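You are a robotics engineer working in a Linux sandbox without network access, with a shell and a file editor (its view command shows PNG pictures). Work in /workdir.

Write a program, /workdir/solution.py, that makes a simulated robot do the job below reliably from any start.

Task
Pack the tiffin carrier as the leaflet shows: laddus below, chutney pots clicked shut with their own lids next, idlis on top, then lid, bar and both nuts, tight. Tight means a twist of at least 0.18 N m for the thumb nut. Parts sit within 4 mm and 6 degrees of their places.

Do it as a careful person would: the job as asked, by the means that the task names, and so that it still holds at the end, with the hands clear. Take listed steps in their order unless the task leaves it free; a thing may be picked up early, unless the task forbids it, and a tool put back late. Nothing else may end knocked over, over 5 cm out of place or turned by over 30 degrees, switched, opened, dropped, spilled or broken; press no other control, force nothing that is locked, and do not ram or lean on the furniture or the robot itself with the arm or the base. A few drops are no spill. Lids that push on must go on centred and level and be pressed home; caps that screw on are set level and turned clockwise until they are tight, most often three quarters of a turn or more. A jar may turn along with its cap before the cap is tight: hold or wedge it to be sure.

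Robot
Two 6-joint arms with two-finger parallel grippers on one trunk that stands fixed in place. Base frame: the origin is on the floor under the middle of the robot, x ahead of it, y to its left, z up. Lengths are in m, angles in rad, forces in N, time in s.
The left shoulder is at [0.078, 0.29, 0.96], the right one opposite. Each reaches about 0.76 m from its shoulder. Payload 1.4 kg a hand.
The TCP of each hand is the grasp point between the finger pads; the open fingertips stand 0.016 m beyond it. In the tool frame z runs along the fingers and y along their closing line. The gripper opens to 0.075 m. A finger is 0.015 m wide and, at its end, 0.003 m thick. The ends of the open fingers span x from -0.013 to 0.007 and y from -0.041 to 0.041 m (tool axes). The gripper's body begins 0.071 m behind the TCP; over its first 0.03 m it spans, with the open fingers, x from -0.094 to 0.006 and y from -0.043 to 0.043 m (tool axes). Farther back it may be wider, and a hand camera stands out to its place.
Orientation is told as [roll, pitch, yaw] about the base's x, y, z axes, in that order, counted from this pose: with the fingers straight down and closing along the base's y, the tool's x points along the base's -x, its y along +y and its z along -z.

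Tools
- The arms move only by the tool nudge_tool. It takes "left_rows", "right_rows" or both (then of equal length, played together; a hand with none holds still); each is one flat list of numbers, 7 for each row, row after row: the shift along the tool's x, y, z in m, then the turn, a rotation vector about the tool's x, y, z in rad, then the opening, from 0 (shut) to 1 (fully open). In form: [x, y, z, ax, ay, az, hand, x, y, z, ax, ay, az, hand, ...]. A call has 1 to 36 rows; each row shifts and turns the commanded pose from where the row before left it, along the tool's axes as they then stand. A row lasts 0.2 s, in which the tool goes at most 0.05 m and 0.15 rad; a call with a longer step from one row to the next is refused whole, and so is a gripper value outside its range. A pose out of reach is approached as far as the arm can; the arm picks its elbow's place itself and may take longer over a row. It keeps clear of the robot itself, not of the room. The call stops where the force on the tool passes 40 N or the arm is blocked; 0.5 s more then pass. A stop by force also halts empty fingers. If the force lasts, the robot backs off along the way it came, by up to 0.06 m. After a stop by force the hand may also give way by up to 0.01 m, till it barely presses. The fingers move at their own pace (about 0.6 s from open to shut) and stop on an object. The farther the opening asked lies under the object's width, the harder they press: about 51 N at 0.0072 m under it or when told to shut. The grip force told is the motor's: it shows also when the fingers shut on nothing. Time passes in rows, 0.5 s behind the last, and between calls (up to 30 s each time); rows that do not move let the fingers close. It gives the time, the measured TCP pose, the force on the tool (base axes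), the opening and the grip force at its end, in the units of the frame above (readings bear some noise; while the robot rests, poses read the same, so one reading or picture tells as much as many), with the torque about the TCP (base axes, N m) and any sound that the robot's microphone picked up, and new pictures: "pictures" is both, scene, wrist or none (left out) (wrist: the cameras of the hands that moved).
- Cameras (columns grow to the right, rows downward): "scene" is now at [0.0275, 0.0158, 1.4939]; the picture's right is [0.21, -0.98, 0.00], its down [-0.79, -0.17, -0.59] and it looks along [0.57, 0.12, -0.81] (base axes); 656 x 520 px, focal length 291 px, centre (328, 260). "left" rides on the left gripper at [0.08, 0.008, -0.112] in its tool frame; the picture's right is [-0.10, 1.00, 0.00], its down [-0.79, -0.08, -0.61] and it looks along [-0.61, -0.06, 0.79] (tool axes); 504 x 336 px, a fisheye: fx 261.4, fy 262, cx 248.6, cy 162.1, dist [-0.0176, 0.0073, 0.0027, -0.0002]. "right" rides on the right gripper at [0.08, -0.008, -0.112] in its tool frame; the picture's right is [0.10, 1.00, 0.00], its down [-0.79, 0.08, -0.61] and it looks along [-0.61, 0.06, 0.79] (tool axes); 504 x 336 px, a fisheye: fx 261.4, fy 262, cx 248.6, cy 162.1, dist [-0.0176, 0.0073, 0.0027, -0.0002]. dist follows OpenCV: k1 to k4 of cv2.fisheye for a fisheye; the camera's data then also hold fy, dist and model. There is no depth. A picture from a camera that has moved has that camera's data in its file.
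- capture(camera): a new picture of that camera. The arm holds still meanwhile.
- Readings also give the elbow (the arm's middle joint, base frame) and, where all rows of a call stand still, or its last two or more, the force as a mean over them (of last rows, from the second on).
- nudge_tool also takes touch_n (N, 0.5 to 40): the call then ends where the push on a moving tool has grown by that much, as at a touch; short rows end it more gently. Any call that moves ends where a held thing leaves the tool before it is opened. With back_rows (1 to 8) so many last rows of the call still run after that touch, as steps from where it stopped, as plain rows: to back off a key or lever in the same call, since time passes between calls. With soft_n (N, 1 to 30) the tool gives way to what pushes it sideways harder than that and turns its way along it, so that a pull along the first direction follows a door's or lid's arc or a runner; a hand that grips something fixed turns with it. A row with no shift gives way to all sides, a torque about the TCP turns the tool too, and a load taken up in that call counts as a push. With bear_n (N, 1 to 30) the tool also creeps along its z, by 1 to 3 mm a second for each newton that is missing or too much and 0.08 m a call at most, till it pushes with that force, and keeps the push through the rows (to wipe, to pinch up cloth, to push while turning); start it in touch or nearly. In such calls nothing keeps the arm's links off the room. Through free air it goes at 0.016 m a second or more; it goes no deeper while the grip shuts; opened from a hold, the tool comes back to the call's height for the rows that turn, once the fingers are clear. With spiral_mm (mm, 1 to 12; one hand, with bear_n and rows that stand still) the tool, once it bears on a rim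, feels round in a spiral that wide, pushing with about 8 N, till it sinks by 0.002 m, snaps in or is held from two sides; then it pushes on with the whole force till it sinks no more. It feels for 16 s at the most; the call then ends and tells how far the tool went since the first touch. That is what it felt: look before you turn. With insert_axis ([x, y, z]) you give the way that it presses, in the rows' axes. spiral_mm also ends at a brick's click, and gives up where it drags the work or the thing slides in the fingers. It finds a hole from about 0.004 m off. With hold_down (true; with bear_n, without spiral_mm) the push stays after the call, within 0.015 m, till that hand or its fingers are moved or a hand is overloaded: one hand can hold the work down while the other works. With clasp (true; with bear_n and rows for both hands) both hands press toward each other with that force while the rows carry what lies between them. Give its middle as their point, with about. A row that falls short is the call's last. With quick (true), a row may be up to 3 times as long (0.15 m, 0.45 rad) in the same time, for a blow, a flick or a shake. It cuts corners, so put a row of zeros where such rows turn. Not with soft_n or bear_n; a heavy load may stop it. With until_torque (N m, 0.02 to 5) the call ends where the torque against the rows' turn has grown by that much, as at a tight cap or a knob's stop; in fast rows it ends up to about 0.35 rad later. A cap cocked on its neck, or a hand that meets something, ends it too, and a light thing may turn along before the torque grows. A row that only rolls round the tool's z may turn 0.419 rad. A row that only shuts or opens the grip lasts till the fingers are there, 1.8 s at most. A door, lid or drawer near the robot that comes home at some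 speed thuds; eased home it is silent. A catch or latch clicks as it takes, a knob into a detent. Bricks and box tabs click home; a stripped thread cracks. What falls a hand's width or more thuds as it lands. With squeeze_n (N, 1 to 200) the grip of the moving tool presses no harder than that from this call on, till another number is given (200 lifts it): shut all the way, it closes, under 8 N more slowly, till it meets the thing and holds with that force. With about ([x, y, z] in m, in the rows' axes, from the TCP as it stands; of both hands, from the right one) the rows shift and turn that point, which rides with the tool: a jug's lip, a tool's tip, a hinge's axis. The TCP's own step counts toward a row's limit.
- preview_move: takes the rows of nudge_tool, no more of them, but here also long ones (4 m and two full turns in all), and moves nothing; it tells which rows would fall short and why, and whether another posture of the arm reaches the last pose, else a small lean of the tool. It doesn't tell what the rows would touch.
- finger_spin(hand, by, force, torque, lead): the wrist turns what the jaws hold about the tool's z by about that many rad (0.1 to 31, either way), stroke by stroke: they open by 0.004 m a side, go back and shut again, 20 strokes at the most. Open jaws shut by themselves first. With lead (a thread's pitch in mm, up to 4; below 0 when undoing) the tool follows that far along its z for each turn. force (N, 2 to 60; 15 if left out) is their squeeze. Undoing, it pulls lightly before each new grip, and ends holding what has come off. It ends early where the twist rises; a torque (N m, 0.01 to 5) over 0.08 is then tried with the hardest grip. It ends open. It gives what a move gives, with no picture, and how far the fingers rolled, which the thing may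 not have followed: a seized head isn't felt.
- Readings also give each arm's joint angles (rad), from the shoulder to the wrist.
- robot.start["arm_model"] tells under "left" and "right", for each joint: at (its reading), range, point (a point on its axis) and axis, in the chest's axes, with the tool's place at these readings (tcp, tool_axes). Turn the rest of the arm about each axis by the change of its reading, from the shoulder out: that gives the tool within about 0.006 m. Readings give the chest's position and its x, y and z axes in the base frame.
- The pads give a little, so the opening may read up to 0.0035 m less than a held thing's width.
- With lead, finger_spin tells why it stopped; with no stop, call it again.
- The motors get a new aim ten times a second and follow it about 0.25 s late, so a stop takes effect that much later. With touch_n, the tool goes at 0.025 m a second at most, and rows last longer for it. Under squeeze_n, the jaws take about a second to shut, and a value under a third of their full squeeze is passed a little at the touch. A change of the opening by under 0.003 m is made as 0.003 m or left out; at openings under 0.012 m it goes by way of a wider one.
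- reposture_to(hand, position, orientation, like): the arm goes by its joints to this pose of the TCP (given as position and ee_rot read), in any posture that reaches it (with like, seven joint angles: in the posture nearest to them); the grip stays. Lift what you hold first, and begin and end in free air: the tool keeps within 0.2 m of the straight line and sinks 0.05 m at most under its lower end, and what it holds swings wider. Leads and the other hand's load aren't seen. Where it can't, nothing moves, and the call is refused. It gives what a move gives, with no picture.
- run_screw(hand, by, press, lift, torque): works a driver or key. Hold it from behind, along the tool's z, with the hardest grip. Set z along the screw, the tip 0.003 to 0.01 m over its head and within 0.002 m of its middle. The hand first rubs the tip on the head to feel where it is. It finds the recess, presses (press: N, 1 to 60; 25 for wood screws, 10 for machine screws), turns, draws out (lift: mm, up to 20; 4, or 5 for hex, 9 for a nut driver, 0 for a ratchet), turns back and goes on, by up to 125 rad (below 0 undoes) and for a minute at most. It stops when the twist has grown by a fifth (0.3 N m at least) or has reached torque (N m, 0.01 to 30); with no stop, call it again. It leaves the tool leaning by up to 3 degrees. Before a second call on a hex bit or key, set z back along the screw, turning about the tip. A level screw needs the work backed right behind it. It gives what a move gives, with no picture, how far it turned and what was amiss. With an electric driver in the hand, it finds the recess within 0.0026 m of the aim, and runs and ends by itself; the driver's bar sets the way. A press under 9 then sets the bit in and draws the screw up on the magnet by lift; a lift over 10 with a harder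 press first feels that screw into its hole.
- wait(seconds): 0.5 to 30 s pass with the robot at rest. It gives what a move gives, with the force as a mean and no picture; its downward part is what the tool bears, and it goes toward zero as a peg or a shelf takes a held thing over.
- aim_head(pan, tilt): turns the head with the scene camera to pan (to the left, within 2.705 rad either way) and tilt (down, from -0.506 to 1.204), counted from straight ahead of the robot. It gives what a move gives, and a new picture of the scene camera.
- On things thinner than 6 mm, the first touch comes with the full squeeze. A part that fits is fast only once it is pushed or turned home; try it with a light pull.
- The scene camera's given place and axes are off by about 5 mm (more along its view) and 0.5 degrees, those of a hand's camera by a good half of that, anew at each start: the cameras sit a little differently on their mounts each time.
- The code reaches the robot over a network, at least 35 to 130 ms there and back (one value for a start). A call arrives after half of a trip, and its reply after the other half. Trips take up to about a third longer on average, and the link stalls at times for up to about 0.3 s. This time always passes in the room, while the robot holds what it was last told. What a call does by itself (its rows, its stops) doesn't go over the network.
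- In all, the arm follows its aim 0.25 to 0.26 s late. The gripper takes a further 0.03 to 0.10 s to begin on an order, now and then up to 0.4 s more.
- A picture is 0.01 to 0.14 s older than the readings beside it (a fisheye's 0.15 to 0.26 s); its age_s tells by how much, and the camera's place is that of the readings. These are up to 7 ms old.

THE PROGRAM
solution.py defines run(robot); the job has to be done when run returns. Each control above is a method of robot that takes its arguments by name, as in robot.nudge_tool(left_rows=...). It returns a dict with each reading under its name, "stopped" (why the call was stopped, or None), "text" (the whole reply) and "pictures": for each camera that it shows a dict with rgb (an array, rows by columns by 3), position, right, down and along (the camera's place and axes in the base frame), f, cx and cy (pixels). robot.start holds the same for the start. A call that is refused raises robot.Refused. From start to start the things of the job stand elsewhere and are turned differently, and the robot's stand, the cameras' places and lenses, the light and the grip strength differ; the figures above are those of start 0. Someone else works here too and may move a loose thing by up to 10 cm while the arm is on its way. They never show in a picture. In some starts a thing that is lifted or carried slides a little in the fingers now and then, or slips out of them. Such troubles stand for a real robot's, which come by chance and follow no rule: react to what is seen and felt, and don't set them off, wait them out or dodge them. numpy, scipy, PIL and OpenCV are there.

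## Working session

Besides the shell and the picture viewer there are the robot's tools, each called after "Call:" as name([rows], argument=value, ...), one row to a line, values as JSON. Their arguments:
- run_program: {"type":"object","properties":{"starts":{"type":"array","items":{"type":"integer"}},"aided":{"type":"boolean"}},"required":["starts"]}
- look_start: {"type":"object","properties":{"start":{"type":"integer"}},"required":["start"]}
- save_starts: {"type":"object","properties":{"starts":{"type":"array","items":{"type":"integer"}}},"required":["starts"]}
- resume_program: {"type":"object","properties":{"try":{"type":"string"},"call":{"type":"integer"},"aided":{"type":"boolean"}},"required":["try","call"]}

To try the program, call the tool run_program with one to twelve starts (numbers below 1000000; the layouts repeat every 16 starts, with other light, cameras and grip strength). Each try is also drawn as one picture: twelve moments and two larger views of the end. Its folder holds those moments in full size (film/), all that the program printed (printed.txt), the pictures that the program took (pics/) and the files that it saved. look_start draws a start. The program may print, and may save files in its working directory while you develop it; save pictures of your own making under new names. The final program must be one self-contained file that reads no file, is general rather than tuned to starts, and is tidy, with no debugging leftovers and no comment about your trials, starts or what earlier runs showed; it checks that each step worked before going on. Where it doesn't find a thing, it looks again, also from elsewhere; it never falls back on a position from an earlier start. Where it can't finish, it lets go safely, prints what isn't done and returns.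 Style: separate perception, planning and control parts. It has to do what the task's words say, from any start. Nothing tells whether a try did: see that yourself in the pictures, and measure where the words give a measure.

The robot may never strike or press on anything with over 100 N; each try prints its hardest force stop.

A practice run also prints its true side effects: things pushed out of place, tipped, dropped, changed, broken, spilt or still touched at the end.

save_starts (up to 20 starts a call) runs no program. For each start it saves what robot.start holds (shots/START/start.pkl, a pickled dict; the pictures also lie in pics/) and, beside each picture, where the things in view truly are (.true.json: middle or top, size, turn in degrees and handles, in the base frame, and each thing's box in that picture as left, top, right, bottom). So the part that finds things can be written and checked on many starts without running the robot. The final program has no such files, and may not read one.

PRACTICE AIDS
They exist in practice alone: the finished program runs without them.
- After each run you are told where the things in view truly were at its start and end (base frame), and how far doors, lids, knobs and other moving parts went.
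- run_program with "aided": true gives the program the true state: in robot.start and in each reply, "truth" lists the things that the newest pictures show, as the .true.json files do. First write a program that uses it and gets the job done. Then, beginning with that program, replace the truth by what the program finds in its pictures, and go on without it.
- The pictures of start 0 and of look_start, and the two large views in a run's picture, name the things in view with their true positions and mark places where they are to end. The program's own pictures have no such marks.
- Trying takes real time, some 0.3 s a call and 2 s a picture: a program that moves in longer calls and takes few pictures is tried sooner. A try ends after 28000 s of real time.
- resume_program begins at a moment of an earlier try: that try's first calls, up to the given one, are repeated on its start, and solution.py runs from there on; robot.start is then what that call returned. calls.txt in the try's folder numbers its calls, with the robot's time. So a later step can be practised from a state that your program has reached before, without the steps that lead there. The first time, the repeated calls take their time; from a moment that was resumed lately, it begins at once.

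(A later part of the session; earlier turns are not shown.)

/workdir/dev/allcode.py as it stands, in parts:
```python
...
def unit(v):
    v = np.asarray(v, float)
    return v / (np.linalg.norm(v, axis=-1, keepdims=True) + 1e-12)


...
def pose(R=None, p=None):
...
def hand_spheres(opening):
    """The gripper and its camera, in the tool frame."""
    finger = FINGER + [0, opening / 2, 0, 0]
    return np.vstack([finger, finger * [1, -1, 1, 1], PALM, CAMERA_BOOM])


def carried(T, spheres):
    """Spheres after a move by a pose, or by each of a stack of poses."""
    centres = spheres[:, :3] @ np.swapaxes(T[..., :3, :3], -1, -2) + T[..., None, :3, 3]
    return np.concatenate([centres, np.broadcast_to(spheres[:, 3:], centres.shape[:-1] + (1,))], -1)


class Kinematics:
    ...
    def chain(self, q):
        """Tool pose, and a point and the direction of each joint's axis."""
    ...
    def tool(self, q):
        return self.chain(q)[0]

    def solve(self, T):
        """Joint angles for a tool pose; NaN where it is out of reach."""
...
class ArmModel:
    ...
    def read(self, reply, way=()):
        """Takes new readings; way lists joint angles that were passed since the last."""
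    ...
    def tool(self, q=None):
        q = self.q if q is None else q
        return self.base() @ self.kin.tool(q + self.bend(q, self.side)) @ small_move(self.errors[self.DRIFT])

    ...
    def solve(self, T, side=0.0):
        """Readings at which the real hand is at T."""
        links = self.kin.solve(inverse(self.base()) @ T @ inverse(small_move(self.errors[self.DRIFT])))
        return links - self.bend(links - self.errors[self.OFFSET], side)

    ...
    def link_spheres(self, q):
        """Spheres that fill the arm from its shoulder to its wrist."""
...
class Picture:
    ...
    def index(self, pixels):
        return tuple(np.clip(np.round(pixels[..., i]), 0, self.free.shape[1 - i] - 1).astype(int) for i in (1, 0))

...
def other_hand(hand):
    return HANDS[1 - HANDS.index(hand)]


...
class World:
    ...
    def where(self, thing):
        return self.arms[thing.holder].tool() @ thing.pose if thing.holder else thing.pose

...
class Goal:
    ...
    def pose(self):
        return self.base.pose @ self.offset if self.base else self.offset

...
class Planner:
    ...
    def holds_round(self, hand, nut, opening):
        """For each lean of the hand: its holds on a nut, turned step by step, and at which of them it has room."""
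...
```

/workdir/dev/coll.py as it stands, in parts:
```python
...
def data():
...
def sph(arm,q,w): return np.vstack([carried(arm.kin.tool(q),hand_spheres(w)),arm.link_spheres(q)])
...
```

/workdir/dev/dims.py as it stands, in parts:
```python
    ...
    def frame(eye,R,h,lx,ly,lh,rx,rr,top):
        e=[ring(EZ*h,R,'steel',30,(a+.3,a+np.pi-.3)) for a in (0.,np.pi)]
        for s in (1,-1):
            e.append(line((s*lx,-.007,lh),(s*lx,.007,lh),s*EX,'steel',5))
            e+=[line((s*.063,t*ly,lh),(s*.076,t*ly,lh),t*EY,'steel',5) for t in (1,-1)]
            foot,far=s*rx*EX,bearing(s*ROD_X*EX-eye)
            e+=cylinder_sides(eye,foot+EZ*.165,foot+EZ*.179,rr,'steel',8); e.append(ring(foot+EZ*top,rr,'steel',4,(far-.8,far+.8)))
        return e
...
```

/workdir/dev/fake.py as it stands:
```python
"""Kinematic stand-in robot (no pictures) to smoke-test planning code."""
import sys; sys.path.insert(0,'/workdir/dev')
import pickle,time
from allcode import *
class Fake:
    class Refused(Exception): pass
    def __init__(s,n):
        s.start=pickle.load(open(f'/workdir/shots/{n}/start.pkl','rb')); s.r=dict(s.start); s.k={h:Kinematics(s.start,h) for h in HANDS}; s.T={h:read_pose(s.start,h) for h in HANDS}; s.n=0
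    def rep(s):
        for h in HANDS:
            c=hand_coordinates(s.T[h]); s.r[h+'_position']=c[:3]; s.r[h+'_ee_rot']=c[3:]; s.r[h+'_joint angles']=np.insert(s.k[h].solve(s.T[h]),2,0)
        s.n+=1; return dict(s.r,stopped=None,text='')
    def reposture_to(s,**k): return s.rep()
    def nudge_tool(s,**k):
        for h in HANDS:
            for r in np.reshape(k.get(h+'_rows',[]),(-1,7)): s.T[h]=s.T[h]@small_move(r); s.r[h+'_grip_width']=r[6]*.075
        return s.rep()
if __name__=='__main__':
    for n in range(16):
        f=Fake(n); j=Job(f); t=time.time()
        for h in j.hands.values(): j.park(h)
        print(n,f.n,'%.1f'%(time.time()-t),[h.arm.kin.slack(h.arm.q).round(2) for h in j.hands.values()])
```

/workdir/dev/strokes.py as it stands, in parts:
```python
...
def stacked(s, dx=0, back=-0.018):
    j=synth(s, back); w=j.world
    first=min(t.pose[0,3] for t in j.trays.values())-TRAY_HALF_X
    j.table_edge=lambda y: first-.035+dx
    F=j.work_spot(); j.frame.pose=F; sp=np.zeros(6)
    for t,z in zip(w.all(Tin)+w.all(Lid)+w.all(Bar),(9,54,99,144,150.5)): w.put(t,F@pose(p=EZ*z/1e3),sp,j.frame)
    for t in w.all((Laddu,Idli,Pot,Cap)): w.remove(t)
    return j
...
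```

```bash
cd /workdir/dev; export OMP_NUM_THREADS=1 OPENBLAS_NUM_THREADS=1; cat > coll3.py <<'E'
from coll import *
from scipy.optimize import minimize
S=data(); pairs=[(S[i],S[i+1]) for i in range(len(S)-1) if S[i+1][5]==1]
cl=sorted(set(names)); idx=np.array([cl.index(n) for n in names]); G=[]
for a,b in pairs:
    arms,A,qa,wa=a[:4]; x=sph(arms[A],qa,wa); y=sph(arms[other_hand(A)],b[4],.0375); D=np.linalg.norm(x[:,None,:3]-y[:,:3],axis=-1)-x[:,3:]-y[:,3]
    G.append([[D[idx==i][:,idx==j].min() for j in range(len(cl))] for i in range(len(cl))])
G=np.array(G)*1e3; print(cl)
def g(d): return (G-d[:,None]-d).min((1,2))
for w in (10,40):
  best=None
  for tr in range(8):
    r=minimize(lambda d:np.mean(np.where(g(d)>0,w*g(d),-g(d))),np.random.normal(3,8,len(cl)),method='Powell')
    if best is None or r.fun<best.fun: best=r
  print(dict(zip(cl,best.x.round())),np.percentile(g(best.x),[0,10,50,90,98,100]).round())
for d in (dict(j4=15,j5=15,j5m=15,fore=12),dict(j4=17,j5=17,j5m=17,fore=15,palm=5)):
    print(d,np.percentile(g(np.array([d.get(c,0) for c in cl],float)),[0,10,50,90,98,100]).round())
E
python3 coll3.py; sed -n 1,40p synth.py
```

```text
['boom', 'cam', 'fing', 'fore', 'j4', 'j5', 'j5m', 'motor', 'palm', 'upper']
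{'boom': np.float64(-108.0), 'cam': np.float64(-16.0), 'fing': np.float64(-0.0), 'fore': np.float64(-19.0), 'j4': np.float64(18.0), 'j5': np.float64(3.0), 'j5m': np.float64(16.0), 'motor': np.float64(-523.0), 'palm': np.float64(-5.0), 'upper': np.float64(9.0)} [-37. -17.  -8.  -0.   5.  11.]
{'boom': np.float64(-93.0), 'cam': np.float64(-22.0), 'fing': np.float64(2.0), 'fore': np.float64(-59.0), 'j4': np.float64(18.0), 'j5': np.float64(2.0), 'j5m': np.float64(18.0), 'motor': np.float64(-1.0), 'palm': np.float64(-1.0), 'upper': np.float64(1.0)} [-36. -23. -12.  -3.   0.   8.]
{'j4': 15, 'j5': 15, 'j5m': 15, 'fore': 12} [-49. -24. -13.   0.   4.  12.]
{'j4': 17, 'j5': 17, 'j5m': 17, 'fore': 15, 'palm': 5} [-54. -31. -18.  -5.  -0.   3.]
exec(open('/workdir/dev/lib.py').read())
import json
from fake import Fake
def synth(s,back=-0.018):
    f=Fake(s); j=Packer(f); w=j.world; T={}
    for a in w.arms.values(): a.errors[6]=back; a.errors[10]=-.02; a.errors[3]=-.02; a.errors[1]=.01
    for fn in glob.glob(f'/workdir/shots/{s}/pics/*.true.json'):
        for t in json.load(open(fn))['things']: T[(t['name'],tuple(t['centre']))]=t
    o=lambda n:sorted([(*t['centre'][:2],np.radians(t['yaw'])) for t in T.values() if t['name']==n])
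    z=TABLE_Z+TRAY_FLOOR; sp=np.zeros(6)
    four=o('divided tin')+o('pot tin')+o('tiffin lid'); c=np.mean(four,0); d=np.array(four[1])-four[0]
    j.trays={'left':w.add(Tray(),flat_pose(c[0],c[1],TABLE_Z,np.arctan2(d[1],d[0])),sp)}
    pots=np.array(o('chutney pot')); yaw=pots[0,2]+np.pi/2; c=pots.mean(0)[:2]-.036*heading(yaw)[:2]; R=flat_pose(*c,TABLE_Z,yaw); j.trays['right']=w.add(Tray(),R,sp)
    j.frame=w.add(Frame(),flat_pose(*o('tiffin frame')[0][:2],TABLE_Z,o('tiffin frame')[0][2]),sp); j.frame.packed=True
    for k,(x,y,a) in enumerate(four): w.add(Tin() if k<3 else Lid(),flat_pose(x,y,z,a),sp)
    at=lambda x,y,dz=0,a=0:R@flat_pose(x,y,TRAY_FLOOR+dz,a)
    for y in (.108,.036,-.036,-.108): w.add(Laddu(),at(-.108,y,.002),sp); w.add(Idli(),at(-.036,y),sp)
    for p,y in ((Pot('green'),.108),(Cap('red'),.036),(Cap('green'),-.036),(Pot('red'),-.108)): w.add(p,at(.036,y),sp)
    w.add(Bar(),at(.108,.048,0,np.pi/2),sp); w.add(Nut(),at(.122,-.063),sp); w.add(Nut(),at(.104,-.119),sp)
    j.planner.unknown_top=TABLE_Z
    for h in HANDS: w.arms[h].q=w.arms[h].solve(hand_pose(PARKED[h]))
    return j
if __name__=='__main__':
    ims=[]
    for s in range(16):
        j=synth(s); w=j.world; st=j.robot.start; p=w.develop('scene',st['pictures']['scene']); p.free[:]=1
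        x=np.arange(.75,.1,-.002); y=np.arange(.7,-.6,-.002)[::1]; P=grid(x,y,[TABLE_Z]).reshape(len(x),len(y),3)
        px=np.float32(p.pixel(apply(inverse(p.stated),P))); im=cv2.remap(np.ascontiguousarray(st['pictures']['scene']['rgb'][...,::-1]),px[...,0],px[...,1],cv2.INTER_LINEAR)
        uv=lambda q:(int((.7-q[1])/.002),int((.75-q[0])/.002))
        for t in j.trays.values(): cv2.polylines(im,[np.array([uv(apply(t.pose,[a*.16,b*.155,0])) for a,b in ((1,1),(1,-1),(-1,-1),(-1,1))])],True,(0,255,0))
        for sy in (.3,-.3): cv2.circle(im,uv((.06,sy)),int(.42/.002),(0,255,255))
        cv2.putText(im,str(s),(5,30),0,1,(0,0,255),2); ims.append(cv2.resize(im,None,fx=.58,fy=.58,interpolation=cv2.INTER_AREA))
    tile(ims,4)
```

```bash
cd /workdir/dev; export OMP_NUM_THREADS=1 OPENBLAS_NUM_THREADS=1; cat > coll4.py <<'E'
from coll import *
from scipy.optimize import least_squares
S=data(); pairs=[(S[i],S[i+1]) for i in range(len(S)-1) if S[i+1][5]==1]
keep=np.array([n in('fing','palm','motor','fore') for n in names])
def wr(arm,q):
    T,P,A=arm.kin.chain(q); dn=unit(P[4]-P[3]); ah=unit(np.cross(dn,np.cross(P[2]-P[1],P[3]-P[2]))); return pose(np.c_[ah,np.cross(-dn,ah),-dn],P[4])
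X=[];Y=[];WA=[];WB=[];H=[];side=[]
for a,b in pairs:
    arms,A,qa,wa=a[:4]; qb=(a[4]+b[4])/2; x=sph(arms[A],qa,wa)[keep]; y=sph(arms[other_hand(A)],qb,.0375)[keep]; H.append((np.linalg.norm(x[:,None,:3]-y[:,:3],axis=-1)-x[:,3:]-y[:,3]).min())
    X.append(x[::3]);Y.append(y[::3]);WA.append(wr(arms[A],qa));WB.append(wr(arms[other_hand(A)],qb))
X,Y,WA,WB,H=map(np.array,(X,Y,WA,WB,H)); print(np.percentile(H*1e3,[0,10,25,50,75,90]))
sel=H>0.008; X,Y,WA,WB,H=(v[sel] for v in (X,Y,WA,WB,H)); print(sel.sum())
def d(a,b): return (np.linalg.norm(a[:,:,None,:3]-b[:,None,:,:3],axis=-1)-a[:,:,None,3]-b[:,None,:,3]).min((1,2))
def g(x):
    s=x.reshape(-1,4); a,b=carried(WA,s),carried(WB,s); return np.min([d(a,b),d(a,Y),d(X,b)],0)*1e3
x0=np.array([[0,0,.074,.045],[0,0,0,.038],[.045,0,0,.032]]); print(np.percentile(g(x0.ravel()),[0,10,50,90,100]).round())
for extra in ([],[[.045,0,.05,.03]],[[.045,0,.05,.03],[.06,0,-.01,.025]]):
    r=least_squares(g,np.r_[x0,np.reshape(extra,(-1,4))].ravel(),loss='soft_l1',f_scale=2,x_scale=.01,max_nfev=40); print((r.x.reshape(-1,4)*1e3).round(),np.percentile(g(r.x),[0,10,50,90,98,100]).round())
E
python3 coll4.py; grep -n "spheres()" ../src/*.py
```

```text
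[-29.66 -18.31  -6.24  10.4   27.62  43.59]
502
[-4.  9. 23. 34. 53.]
[[-10. -21.  70.  76.]
 [-31. -39.   2.  68.]
 [ 50. -11.   6.  46.]] [-17.  -5.  -0.   6.  12.  45.]
[[ -3. -11.  69.  68.]
 [-27.  40.  16.   0.]
 [ 48. -11.   5.  45.]
 [ 67.  14.  10.  24.]] [-15.  -5.   0.   5.  11.  46.]
[[ -5.   1.  68.  56.]
 [ -5. -24.  51.  73.]
 [ 20. -61.  91.  19.]
 [ 63.  11.  12.  27.]
 [ 47. -12.   4.  45.]] [-12.  -5.  -0.   5.  10.  43.]
../src/b_arm.py:21:def finger_spheres():
../src/b_arm.py:33:FINGER = finger_spheres()
../src/e_world.py:206:                picture.cover(carried(to_camera, arm.spheres()), 5)
../src/f_plan.py:137:        other = self.world.arms[other_hand(hand)].spheres()
```

```bash
cd /workdir/dev; export OMP_NUM_THREADS=1 OPENBLAS_NUM_THREADS=1; cat > pair0.py <<'E'
exec(open('/workdir/dev/strokes.py').read().split("def one")[0])
import copy
def hull(arm,q,op):
    h=hand_spheres(op); h=np.vstack([h[:-11:5],h[-11:]]); L=arm.link_spheres(q)[:,6:]; L[:,-3:,3]+=.018
    return np.float32(np.concatenate([carried(arm.tool(q),h),L],-2))
def G(a,b):
    out=np.zeros((len(a),len(b))); B=b.reshape(-1,4)
    for i,x in enumerate(a):
        D=np.sqrt(np.abs((x[:,:3]**2).sum(1)[:,None]+(B[:,:3]**2).sum(1)-2*x[:,:3]@B[:,:3].T))-x[:,3:]; out[i]=(D.min(0)-B[:,3]).reshape(len(b),-1).min(1)
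    return out
def one(s):
    j=stacked(s); w,P=j.world,j.planner; F=j.frame.pose; out='%2d %s '%(s,(F[:2,3]*1e3).round())
    for side,nut in zip((1,-1),w.all(Nut)): w.put(nut,F@pose(p=[side*ROD_X,0,.167]),np.zeros(6),j.frame)
    nuts=dict(zip(HANDS,sorted(w.all(Nut),key=lambda n:-n.pose[1,3]))); C={}
    for h in HANDS:
        H,f=map(np.array,zip(*P.holds_round(h,nuts[h],NUT_OPENING))); H,f=H[:,::2],f[:,::2]; q=w.arms[h].solve(nuts[h].pose@H[f]); st=copy.copy(w.arms[h]); st.errors=0*st.errors
        C[h]=(H,f,[hull(a,q,NUT_OPENING) for a in (w.arms[h],st)])
    g=np.minimum(*[G(C['left'][2][k],C['right'][2][k]) for k in (0,1)]); fl,fr=C['left'][1],C['right'][1]
    M=np.full((fl.size,fr.size),-1.); M[np.ix_(fl.ravel(),fr.ravel())]=g; M=M.reshape(fl.shape+fr.shape); tl=[.25,.35,.15,.5,.6,.7,.8]
    for n in (7,11):
      for name,size in (('R',(1,1,1,n)),('L',(1,n,1,1)),('both',(1,n,1,n))):
        m=ndimage.minimum_filter(M,size,mode='constant',cval=-1); i=np.unravel_index(m.argmax(),m.shape)
        out+='| %s %.0f (%.2f,%.1f %.2f,%.1f)'%(name,m.max()*1e3,tl[i[0]],i[1]*.1-1.7,tl[i[2]],i[3]*.1-1.7)
    return out
if __name__=='__main__':
    import multiprocessing
    for l in multiprocessing.Pool(2).imap(one,range(16)): print(l)
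E
time python3 pair0.py
```

```text
 0 [412. 100.] | R 89 (0.80,-0.6 0.80,0.6)| L 93 (0.80,-0.6 0.80,0.9)| both 80 (0.80,-0.6 0.80,0.6)| R 77 (0.80,-0.7 0.80,0.4)| L 87 (0.80,-0.6 0.80,0.9)| both 64 (0.80,-0.7 0.80,0.4)
 1 [270.  64.] | R 95 (0.80,-0.1 0.80,1.1)| L 95 (0.80,-0.4 0.80,1.4)| both 78 (0.80,-0.4 0.80,1.1)| R 86 (0.80,-0.1 0.80,0.9)| L 84 (0.80,-0.6 0.80,1.3)| both 62 (0.80,-0.6 0.80,0.9)
 2 [375. -20.] | R 98 (0.80,-0.4 0.80,1.1)| L 104 (0.80,-0.4 0.80,1.4)| both 89 (0.80,-0.4 0.80,1.1)| R 90 (0.80,-0.4 0.80,0.9)| L 99 (0.80,-0.4 0.80,1.4)| both 75 (0.80,-0.4 0.80,0.9)
 3 [356. -60.] | R 98 (0.80,-0.4 0.80,1.1)| L 104 (0.80,-0.4 0.80,1.4)| both 89 (0.80,-0.4 0.80,1.1)| R 89 (0.80,-0.3 0.80,0.9)| L 99 (0.80,-0.4 0.80,1.4)| both 75 (0.80,-0.3 0.80,0.9)
 4 [369. -35.] | R 99 (0.80,-0.4 0.80,1.1)| L 105 (0.80,-0.4 0.80,1.4)| both 90 (0.80,-0.4 0.80,1.1)| R 90 (0.80,-0.4 0.80,0.9)| L 100 (0.80,-0.4 0.80,1.4)| both 75 (0.80,-0.3 0.80,0.9)
 5 [370. -60.] | R 98 (0.80,-0.4 0.80,1.1)| L 104 (0.80,-0.4 0.80,1.4)| both 89 (0.80,-0.4 0.80,1.1)| R 90 (0.80,-0.4 0.80,0.9)| L 99 (0.80,-0.4 0.80,1.4)| both 75 (0.80,-0.4 0.80,0.9)
 6 [419. -60.] | R 98 (0.80,-0.6 0.80,1.1)| L 103 (0.80,-0.6 0.80,1.4)| both 89 (0.80,-0.6 0.80,1.1)| R 89 (0.80,-0.6 0.80,0.9)| L 99 (0.80,-0.6 0.80,1.4)| both 75 (0.80,-0.5 0.80,0.9)
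 7 [370.  28.] | R 97 (0.80,-0.4 0.80,1.0)| L 103 (0.80,-0.4 0.80,1.3)| both 88 (0.80,-0.4 0.80,1.0)| R 88 (0.80,-0.4 0.80,0.8)| L 97 (0.80,-0.4 0.80,1.3)| both 73 (0.80,-0.4 0.80,0.8)
 8 [385. -21.] | R 98 (0.80,-0.5 0.80,1.1)| L 104 (0.80,-0.4 0.80,1.4)| both 89 (0.80,-0.5 0.80,1.1)| R 90 (0.80,-0.4 0.80,0.9)| L 98 (0.80,-0.4 0.80,1.4)| both 76 (0.80,-0.4 0.80,0.9)
 9 [311.  69.] | R 96 (0.80,-0.2 0.80,1.0)| L 103 (0.80,-0.2 0.80,1.3)| both 87 (0.80,-0.2 0.80,1.0)| R 87 (0.80,-0.2 0.80,0.8)| L 94 (0.80,-0.4 0.80,1.3)| both 68 (0.80,-0.4 0.80,0.8)
10 [327.  25.] | R 98 (0.80,-0.2 0.80,1.1)| L 104 (0.80,-0.2 0.80,1.4)| both 89 (0.80,-0.2 0.80,1.1)| R 90 (0.80,-0.2 0.80,0.9)| L 99 (0.80,-0.2 0.80,1.4)| both 75 (0.80,-0.2 0.80,0.9)
11 [323.  69.] | R 96 (0.80,-0.2 0.80,1.0)| L 102 (0.80,-0.3 0.80,1.3)| both 87 (0.80,-0.2 0.80,1.0)| R 88 (0.80,-0.2 0.80,0.8)| L 97 (0.80,-0.3 0.80,1.3)| both 74 (0.80,-0.2 0.80,0.8)
12 [366.  52.] | R 97 (0.80,-0.4 0.80,1.0)| L 103 (0.80,-0.4 0.80,1.3)| both 87 (0.80,-0.4 0.80,1.0)| R 88 (0.80,-0.4 0.80,0.8)| L 97 (0.80,-0.4 0.80,1.3)| both 73 (0.80,-0.4 0.80,0.8)
13 [318. 118.] | R 92 (0.80,-0.2 0.80,0.8)| L 98 (0.80,-0.3 0.80,1.1)| both 82 (0.80,-0.3 0.80,0.8)| R 84 (0.80,-0.3 0.80,0.6)| L 88 (0.80,-0.5 0.80,1.1)| both 65 (0.80,-0.5 0.80,0.6)
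14 [307.  -7.] | R 98 (0.80,-0.1 0.80,1.1)| L 104 (0.80,-0.1 0.80,1.4)| both 89 (0.80,-0.1 0.80,1.1)| R 90 (0.80,-0.1 0.80,0.9)| L 98 (0.80,-0.2 0.80,1.4)| both 72 (0.80,-0.2 0.80,0.9)
15 [299.  98.] | R 96 (0.80,-0.2 0.80,1.0)| L 100 (0.80,-0.3 0.80,1.3)| both 84 (0.80,-0.3 0.80,1.0)| R 88 (0.80,-0.1 0.80,0.8)| L 91 (0.80,-0.5 0.80,1.3)| both 65 (0.80,-0.5 0.80,0.8)
real	0m10.887s
user	0m20.645s
sys	0m0.235s
```

```bash
cd /workdir; grep -n -B14 "pot does not go all" runs/024_start22/log.txt | cut -c1-200 | head -64; grep -h "LEAVE.*pot" runs/024_*/log.txt | grep -v lid | cut -c1-100
```

```text
328-[270]   move r 7 [ 584. -434.  802.] err [-1.7 -0.2 -2. ] 0.7deg dq [ -2.  10. -14.  16.  -1.  -0.] bend 0.56 F [-0.7, 0.1, -1.3] w 41.8
329-[271] look r cam 1.1mm 0.03deg tra:86 fra:85 idl:97 idl:80 idl:90 idl:90 redC:87 greC:97 red:83(0.5,1.1) nut:93 pot:61 div:68
330-[272]   move r 31 [424. -87. 882.] err [-1.1  0.2 -0.4] 0.3deg dq [ 1.  1. -1.  5. -2.  5.] bend 1.28 F [-2.6, -3.2, -2.8] w 41.8
331-[273] look r cam 1.2mm 0.07deg tra:100 fra:50 idl:97 idl:93 idl:90 redC:100 greC:92 red:83(0.4,0.7) gre:100 pot:92
332-[274]      pulse [  4.3   6.8 -10.1  -1.4   0.   -9.3] got [  7.2   7.7 -11.   -0.4  -0.9  -7.9]
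333-[274]   settle True 1 pulses [  1.4   2.8   0.2 -11.    4.4   2.8] -> [  0.7  -1.2   0.5 -10.6   4.4  -9.5]
334-[275]   move r 9 [425. -86. 835.] err [0.7 0.5 1.8] 0.2deg dq [ 1.  1. -8.  7.  3. -1.] bend 1.34 F [0.8, -0.1, -0.9] w 41.8
335-[276] look r cam 1.0mm 0.10deg tra:100 idl:96 idl:93 red:50(0.2,0.2) gre:100 pot:56
336-[277]      pulse [  0.   15.    6.2 -15.    7.4  15. ] got [ 0.2 20.1 -0.9 -3.1  5.9 16.7]
337-[278]      pulse [ 0.  14.4  0.  -7.1  1.9  3.5] got [ 0.4  3.7 -2.1 -1.1  4.   3.1]
338-[279]      pulse [ 2.  10.7  3.3 -6.5  0.   0. ] got [ 0.5  1.3 -1.   1.   5.5  0.3]
339-[279]   settle False 3 pulses [ -0.7  -1.2 -13.4 -86.5 -56.1 -16.7] -> [ -1.6   0.8  -5.1 -72.8 -53.    1.4]
340-[280]   move r 9 [426. -86. 826.] err [ 3.2 -0.9 13. ] 1.4deg dq [  2. -20. -14.  26.  23.  -2.] bend 1.34 F [-1.2, -0.4, 3.9] w 41.6
341-[280]   LEAVE red pot [  1.4   3.1  11.   19.1 -14.6   0.7]
342:[280] the red pot does not go all the way down
343-[281]   move r 11 [427. -87. 881.] err [ 0.9 -0.5 -0.9] 0.1deg dq [-2.  3. -0. -4.  1. -4.] bend 1.23 F [0.4, 1.6, -1.5] w 41.6
344-[282]   move r 4 [423. -85. 871.] err [0.1 0.4 0.2] 0.3deg dq [-0. -1. -0. -2. -3. -5.] bend 1.26 F [-2.4, -2.2, -1.5] w 41.6
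345-[283] look r cam 0.7mm 0.07deg tra:100 fra!0 idl:95 idl:87 idl:93 greC:100 gre:97 pot:91
346-[284]      pulse [-15.   15.  -15.5   0.    0.  -15.2] got [-19.3  12.3 -11.6   2.   -0.8 -18.9]
347-[285]      pulse [-15.   -3.2 -15.    0.  -15.  -15. ] got [-14.6  -2.5 -27.1   0.5 -11.5 -12.3]
348-[286]      pulse [-15.   0.   0.   0. -15. -15.] got [-16.5   1.   -1.1   2.2 -14.2 -17. ]
349-[286]   settle False 3 pulses [  8.5  -8.6   2.3  22.4 120.4  12.7] -> [ -5.9   2.5  -1.7   8.8 102.5  22.8]
350-[287]   move r 11 [433. -88. 832.] err [-1.2  6.3  7.4] 1.0deg dq [  8.  -7. -23.  26. -14.  -2.] bend 1.20 F [1.7, 4.9, 2.9] w 41.4
351-[288] look r cam 0.3mm 0.12deg tra:97 idl:95 idl:97 red!0(0.0,0.0) gre:96(3.6,1.0) pot:52(2.9,1.2)
352-[289]      pulse [  0.   15.   15.6 -15.5  15.5   6.9] got [ 5.9  0.6  1.3 -0.3 10.2  5.1]
353-[290]      pulse [  0.   15.   15.2 -15.5  15.    7.1] got [ 4.3  0.2  2.2 -2.2  7.9  3.6]
354-[290]   settle False 2 pulses [ -0.9  -6.2 -14.2 -83.4 -78.5   9.4] -> [ -0.1  -7.5 -14.1 -71.  -66.7   7.2]
355-[291]   move r 9 [432. -85. 828.] err [ 1.5  7.1 19.7] 2.7deg dq [ 24. -24. -31.  43.  37.  -6.] bend 1.26 F [-1.5, 5.7, 7.5] w 41.4
356-[291]   LEAVE red pot [ -6.6   1.9  17.4  27.5 -27.   24.8]
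357:[291] the red pot does not go all the way down
--
382-[317]   move r 31 [426. -87. 885.] err [-0.1  1.3  0.4] 0.4deg dq [ 1. -2.  1. -3. -4. -3.] bend 1.21 F [-3.3, -3.7, -1.9] w 41.6
383-[318] look r cam 1.9mm 0.12deg tra:100 fra!0(1.3,0.2) idl:93 idl:97 idl:100 idl:100 redC:100 greC:89 red:86(0.2,0.2) gre:100(1.4,0.3) pot:94(1.2,0.2)
384-[319]      pulse [7.2 2.1 0.  0.  0.  9. ] got [ 7.8  5.8  0.1 -0.3 -0.7  6.1]
385-[319]   settle True 1 pulses [-1.1  2.8 -1.  -6.7 -4.2 -0.9] -> [ 0.7  0.   1.5 -6.  -7.3 -3.3]
386-[320]   move r 9 [426. -88. 835.] err [ 0.5 -1.1 -0.1] 0.4deg dq [-1.  4. -4.  6.  4.  4.] bend 1.31 F [-0.1, -0.1, -1.1] w 41.6
387-[321] look r cam 0.6mm 0.08deg tra:98 idl:90 idl:93 greC:100 red:90(4.2,1.4) gre:100 pot:57
388-[322]      pulse [ -6.9   3.5   0.  -10.7   6.1   3. ] got [-9.3  2.5 -0.2 -4.1  7.6  1.7]
389-[323]      pulse [ 0.   0.   0.  -6.6 -7.6  0. ] got [-1.3  0.2 -0.6  0.5 -2.2  0. ]
390-[324]      pulse [ 0.   0.   0.  -6.8 -8.2  0. ] got [ 0.1  0.6 -1.3  0.8 -1.2  0. ]
391-[325]      pulse [ 0.   0.   0.  -6.7 -6.9  0. ] got [-0.2 -0.2 -0.1  0.1 -1.9  0.3]
392-[326]      pulse [ 0.   0.   0.  -6.6 -5.5  0. ] got [-0.1  0.6 -0.1 -5.9 -4.8 -1.1]
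393-[326]   settle True 5 pulses [  3.9  -2.   -1.2  16.4 -24.9  -3. ] -> [  0.1   0.3  -0.1  10.2 -20.5   8.2]
394-[327]   move r 4 [430. -90. 834.] err [ 0.7 -0.1  7.9] 0.8deg dq [  4. -14.  -9.  18.  13.  -2.] bend 1.35 F [-1.4, -1.1, 2.3] w 41.6
395-[327]   LEAVE red pot [  0.9   0.5   5.9   3.3 -12.6   3.3]
396:[327] the red pot does not go all the way down
--
401-[331]   settle True 1 pulses [ -6.5   2.    3.3 -15.   50.1  -3.8] -> [  0.4  -0.7   3.2 -14.9  26.4 -20.3]
402-[332]   move r 8 [427. -85. 834.] err [-0.9  0.4 -0.4] 0.1deg dq [2. 1. 1. 2. 1. 4.] bend 0.94 F [-0.9, 0.1, -1.5] w 41.6
403-[333] look r cam 0.7mm 0.06deg idl:100 red:50(1.0,0.7) gre:100 bar:67 pot:69
404-[334]      pulse [  0.   -3.3  -9.1  -1.9 -15.  -15.7] got [ -0.1  -2.5 -14.7   0.6 -10.1 -12.5]
405-[335]      pulse [  0.    3.3   0.    2.8  -8.6 -15. ] got [ -0.    2.5  -1.1   1.6  -7.7 -12.8]
406-[336]      pulse [ -8.9   0.    0.    0.  -15.  -15. ] got [ -9.7   1.6  -1.7   1.3 -13.5 -13.3]
407-[337]      pulse [  0.   -2.    0.    0.   -6.2 -11.6] got [  1.   -3.5   1.4  -0.7  -7.9 -10.9]
408-[338]      pulse [-5.8  0.   0.   0.  -7.8 -0.4] got [-3.9  0.7 -1.3  0.8 -9.4 -5.3]
409-[339]      pulse [-3.   0.  -1.9  0.   0.  -2.7] got [-1.8  0.6 -2.4  0.6  0.1 -1.3]
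410-[340]      pulse [-3.4  0.   0.   0.  -5.3  0. ] got [-4.8 -0.  -1.1  0.8 -2.2 -1.7]
411-[341]      pulse [ 0.   0.   0.  -2.2 -5.8 -5. ] got [  0.   -0.3   0.7  -1.   -7.3 -10.9]
412-[341]   settle True 8 pulses [-0.9  4.1  1.9 47.5 73.  18.8] -> [  0.9   0.1   0.   -0.3  22.3 -11.4]
413-[342]   move r 4 [428. -83. 834.] err [0.1 0.  5. ] 0.5deg dq [  0. -15.   6.   0.   1.  -0.] bend 0.88 F [-3.0, -2.3, -0.6] w 41.6
414-[342]   LEAVE red pot [-0.1  0.3  3.1  8.   2.9  0.9]
415:[342] the red pot does not go all the way down
[232]   LEAVE pot tin [-1.5 -0.3 -0.4  1.3  5.8  3.2]
[255]   LEAVE green pot [ 0.9  0.   0.6  0.2 -0.5 -0.7]
[293]   LEAVE red pot [ 0.6 -0.1  1.   0.7  1.7 -1.3]
[235]   LEAVE pot tin [-1.6  0.3 -0.8 -0.3  9.8 -1.1]
[255]   LEAVE green pot [ 3.2 -1.   4.5 -0.2 -5.7  2.2]
[266]   LEAVE green pot [ 1.1  0.3 -0.6  4.3  0.1 -0.6]
[290]   LEAVE red pot [ 0.3 -0.1  1.5 -2.5 -5.8  2.6]
[255]   LEAVE pot tin [-1.8 -0.6 -0.9 -5.7 11.4 -2.1]
[277]   LEAVE green pot [ 0.3  3.  10.1 20.4 -1.8 -2.8]
[288]   LEAVE green pot [ 0.2  1.2  1.1  6.4 -0.5  1.4]
[308]   LEAVE red pot [ 0.7  1.   1.8  3.7 -4.5  0.9]
[210]   LEAVE pot tin [-0.9  0.2 -1.7  0.6  4.9 -0.1]
[233]   LEAVE green pot [ 0.2  0.9  0.4  4.2 -0.6  0.2]
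[252]   LEAVE red pot [-0.4  0.5  0.7 -2.2  0.8  1. ]
[213]   LEAVE pot tin [-0.5  0.3 -1.1 -1.7  1.9 -1.6]
[233]   LEAVE green pot [-0.7  0.4  1.2 -1.6  4.   0.4]
[251]   LEAVE red pot [ 1.  -0.3  0.8  2.  -2.6 -2.1]
[227]   LEAVE pot tin [-0.8 -0.1 -0.3 -1.6  0.8 -5.1]
[250]   LEAVE green pot [ 0.8  0.2  1.3 -0.2  2.2 -1.9]
[272]   LEAVE red pot [-1.  -0.1  1.1 -0.9 -0.2 -2.4]
[243]   LEAVE pot tin [-1.1 -1.8 -0.2 -6.6  2.3 -4.9]
[262]   LEAVE green pot [ 0.1  1.3  3.3  5.  -2.1 -0. ]
[270]   LEAVE green pot [ 0.3  1.1  3.4  9.8 -6.5  3.1]
[299]   LEAVE green pot [-0.2 -0.7 -1.6 -3.   1.4 -0.4]
[325]   LEAVE red pot [ 0.9  2.8 -0.7 11.7 -3.5 -5.7]
[239]   LEAVE pot tin [-0.   0.5  0.9 -0.5  2.9 -1. ]
[260]   LEAVE green pot [ 0.7  0.6  0.3  2.8 -2.8  2.3]
[280]   LEAVE red pot [  1.4   3.1  11.   19.1 -14.6   0.7]
[291]   LEAVE red pot [ -6.6   1.9  17.4  27.5 -27.   24.8]
[327]   LEAVE red pot [  0.9   0.5   5.9   3.3 -12.6   3.3]
[342]   LEAVE red pot [-0.1  0.3  3.1  8.   2.9  0.9]
[377]   LEAVE red pot [-1.1 -0.4  1.1 -0.1  3.9 -0.9]
```

```bash
cd /workdir; sed -n 84,215p src/c_parts.py
```

```text
class Part:
    name = ""
    period = None       # turn after which the part looks the same; None if it is round
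    radius = 0.0
    height = 0.0
    face = 0.0          # height at which it shows as a patch of its colour
    colour = "grey"
    weight = 0.0
    width = 0.0         # between the fingers
    squeeze = FULL_SQUEEZE
    spare = 0.014       # by how much the fingers stand wider on their way to it
    release = 0.0045    # and when they leave it
    hole = None         # height at which it first meets the rods, if it goes on them
    catch = 0.0015      # how far off a rod may be and still slip in
    sight = 0.004       # from how far above the rods' tips it is aimed
    drops = (0.0,)      # heights over its place from which it may be let go
    play = 0.004        # how far from its place it may be seen

    def __repr__(self):
        return self.name

    def turns(self):
        """The turns after which it looks the same."""
        return np.array([flat_pose(0, 0, 0, a) for a in np.arange(0, 2 * np.pi - 0.01, self.period or np.pi / 12)])

    def holds(self):
        """Poses of a hand that holds it, but for those turns."""
        raise NotImplementedError

    def fittings(self):
        """Further cans that a hand must keep off."""
        return []

    def outline(self, eye):
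        raise NotImplementedError

    def cans(self):
        return [(0, 0, 0, self.radius, 0, self.height)]


class Tray(Part):
    name, period, radius, height, colour = "tray", np.pi, TRAY_HALF_X, TRAY_RIM, "purple"

    def outline(self, eye):
        x, y, z, c = TRAY_HALF_X, TRAY_HALF_Y, TRAY_RIM, 0.025
        return ([line((s * x, c - y, z), (s * x, y - c, z), s * EX, "purple", 24) for s in (1, -1)]
                + [line((c - x, s * y, z), (x - c, s * y, z), s * EY, "purple", 24) for s in (1, -1)])

    def cans(self):
        return []


class Frame(Part):
    name, period, radius, height, face = "frame", np.pi, PLATE_R, PLATE_H, PLATE_H
    width, spare, release, weight = 2 * ROD_R, 0.024, 0.016, 4.6

    def fittings(self):
        return [(s * ROD_X, 0, 0, ROD_R + 0.004, 0, ROD_TOP + 0.002) for s in (1, -1)]

    def holds(self):
        return pinches(grid([ROD_X], [0], [0.145], [0], -TILTS[1::2], np.arange(24) * np.pi / 12), 0.010)

    def outline(self, eye):
        edges = [ring(EZ * PLATE_H, PLATE_R, "steel", 30, (a + 0.3, a + np.pi - 0.3)) for a in (0.0, np.pi)]
        for s in (1, -1):
            near, end, foot = (np.array([s * x, 0, PLATE_H]) for x in (PLATE_R + 0.003, LUG_X, ROD_X))
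            edges.append(line(end - 0.009 * EY, end + 0.009 * EY, s * EX, "steel", 5))
            edges += [line(near + t * LUG_Y * EY, end + t * LUG_Y * EY, t * EY, "steel", 5) for t in (1, -1)]
            thread, tip = (foot + EZ * (z - PLATE_H) for z in (THREAD_START, ROD_TOP))
            edges += cylinder_sides(eye, thread + 0.002 * EZ, tip - 0.002 * EZ, ROD_R, "steel", 8)
            edges.append(ring(tip, 0.7 * ROD_R, "steel", 3, bearing(foot - eye) + np.array([-0.6, 0.6])))
        return edges

    def cans(self):
        return ([(0, 0, 0, PLATE_R, 0, PLATE_H)]
                + [(s * ROD_X, 0, 0, r, 0, z) for s in (1, -1) for r, z in ((LUG_Y, PLATE_H), (ROD_R, ROD_TOP))])


class StackedFrame(Frame):
    """The frame under the full stack, where the tips of its rods are all that counts."""

    radius = ROD_R

    def outline(self, eye):
        edges = []
        for tip in grid([-ROD_X, ROD_X], [0], [ROD_TOP]):
            edges.append(ring(tip, TIP_R, "shiny", 8, bearing(tip - eye) + np.array([-1.4, 1.4])))
            edges += cylinder_sides(eye, tip - 0.008 * EZ, tip - 0.001 * EZ, ROD_R, "shiny", 6)
        return edges


class Tin(Part):
    name, period, radius, height, face = "tin", np.pi, TIN_R, TIN_H, TIN_H
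    width, spare, release, weight, hole = 0.004, 0.022, 0.008, 0.8, TIN_EAR_Z - EAR_H

    def holds(self):
        a, side, tilt = grid(np.radians(np.arange(60, 121, 10)), [1, -1], TILTS).T
        wall = (TIN_R - TIN_WALL) * heading(a) + EZ * (TIN_H - 0.014)
        return pinches(np.c_[wall, 0 * a, -tilt, a + side * np.pi / 2], 0.006)

    def outline(self, eye):
        return rim_edges(TIN_R, TIN_H) + ear_edges(TIN_EAR_Z)

    def cans(self):
        return ([(0, 0, TIN_R - TIN_WALL, TIN_R, 0, TIN_H), (0, 0, 0, TIN_R, 0, TIN_FLOOR)]
                + [(s * ROD_X, 0, HOLE_R, EAR_R, TIN_EAR_Z - EAR_H, TIN_EAR_Z) for s in (1, -1)])


class DividedTin(Tin):
    name = "divided tin"

    def fittings(self):
        return [(*xy, 0, 0.0015, 0, DIVIDER_H) for t in np.linspace(-0.054, 0.054, 28) for xy in ((t, 0), (0, t))]


class PotTin(Tin):
    name = "pot tin"


class Lid(Part):
    name, period, radius, height, face = "lid", np.pi, LID_R, KNOB_TOP, LID_EDGE
    width, release, weight, hole = 2 * KNOB_R, 0.010, 0.5, LID_EAR_Z - EAR_H

    def holds(self):
        return pinches(grid([0], [0], [0.013], [0], -TILTS, np.arange(12) * np.pi / 12), 0.003, 0.0085)

    def outline(self, eye):
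        return rim_edges(LID_R, LID_EDGE) + ear_edges(LID_EAR_Z)

    def cans(self):
        return ([(0, 0, 0, LID_R, 0, LID_EDGE), (0, 0, 0, KNOB_R, 0, KNOB_TOP)]
                + [(s * ROD_X, 0, HOLE_R, EAR_R, LID_EAR_Z - EAR_H, LID_EAR_Z) for s in (1, -1)])
```

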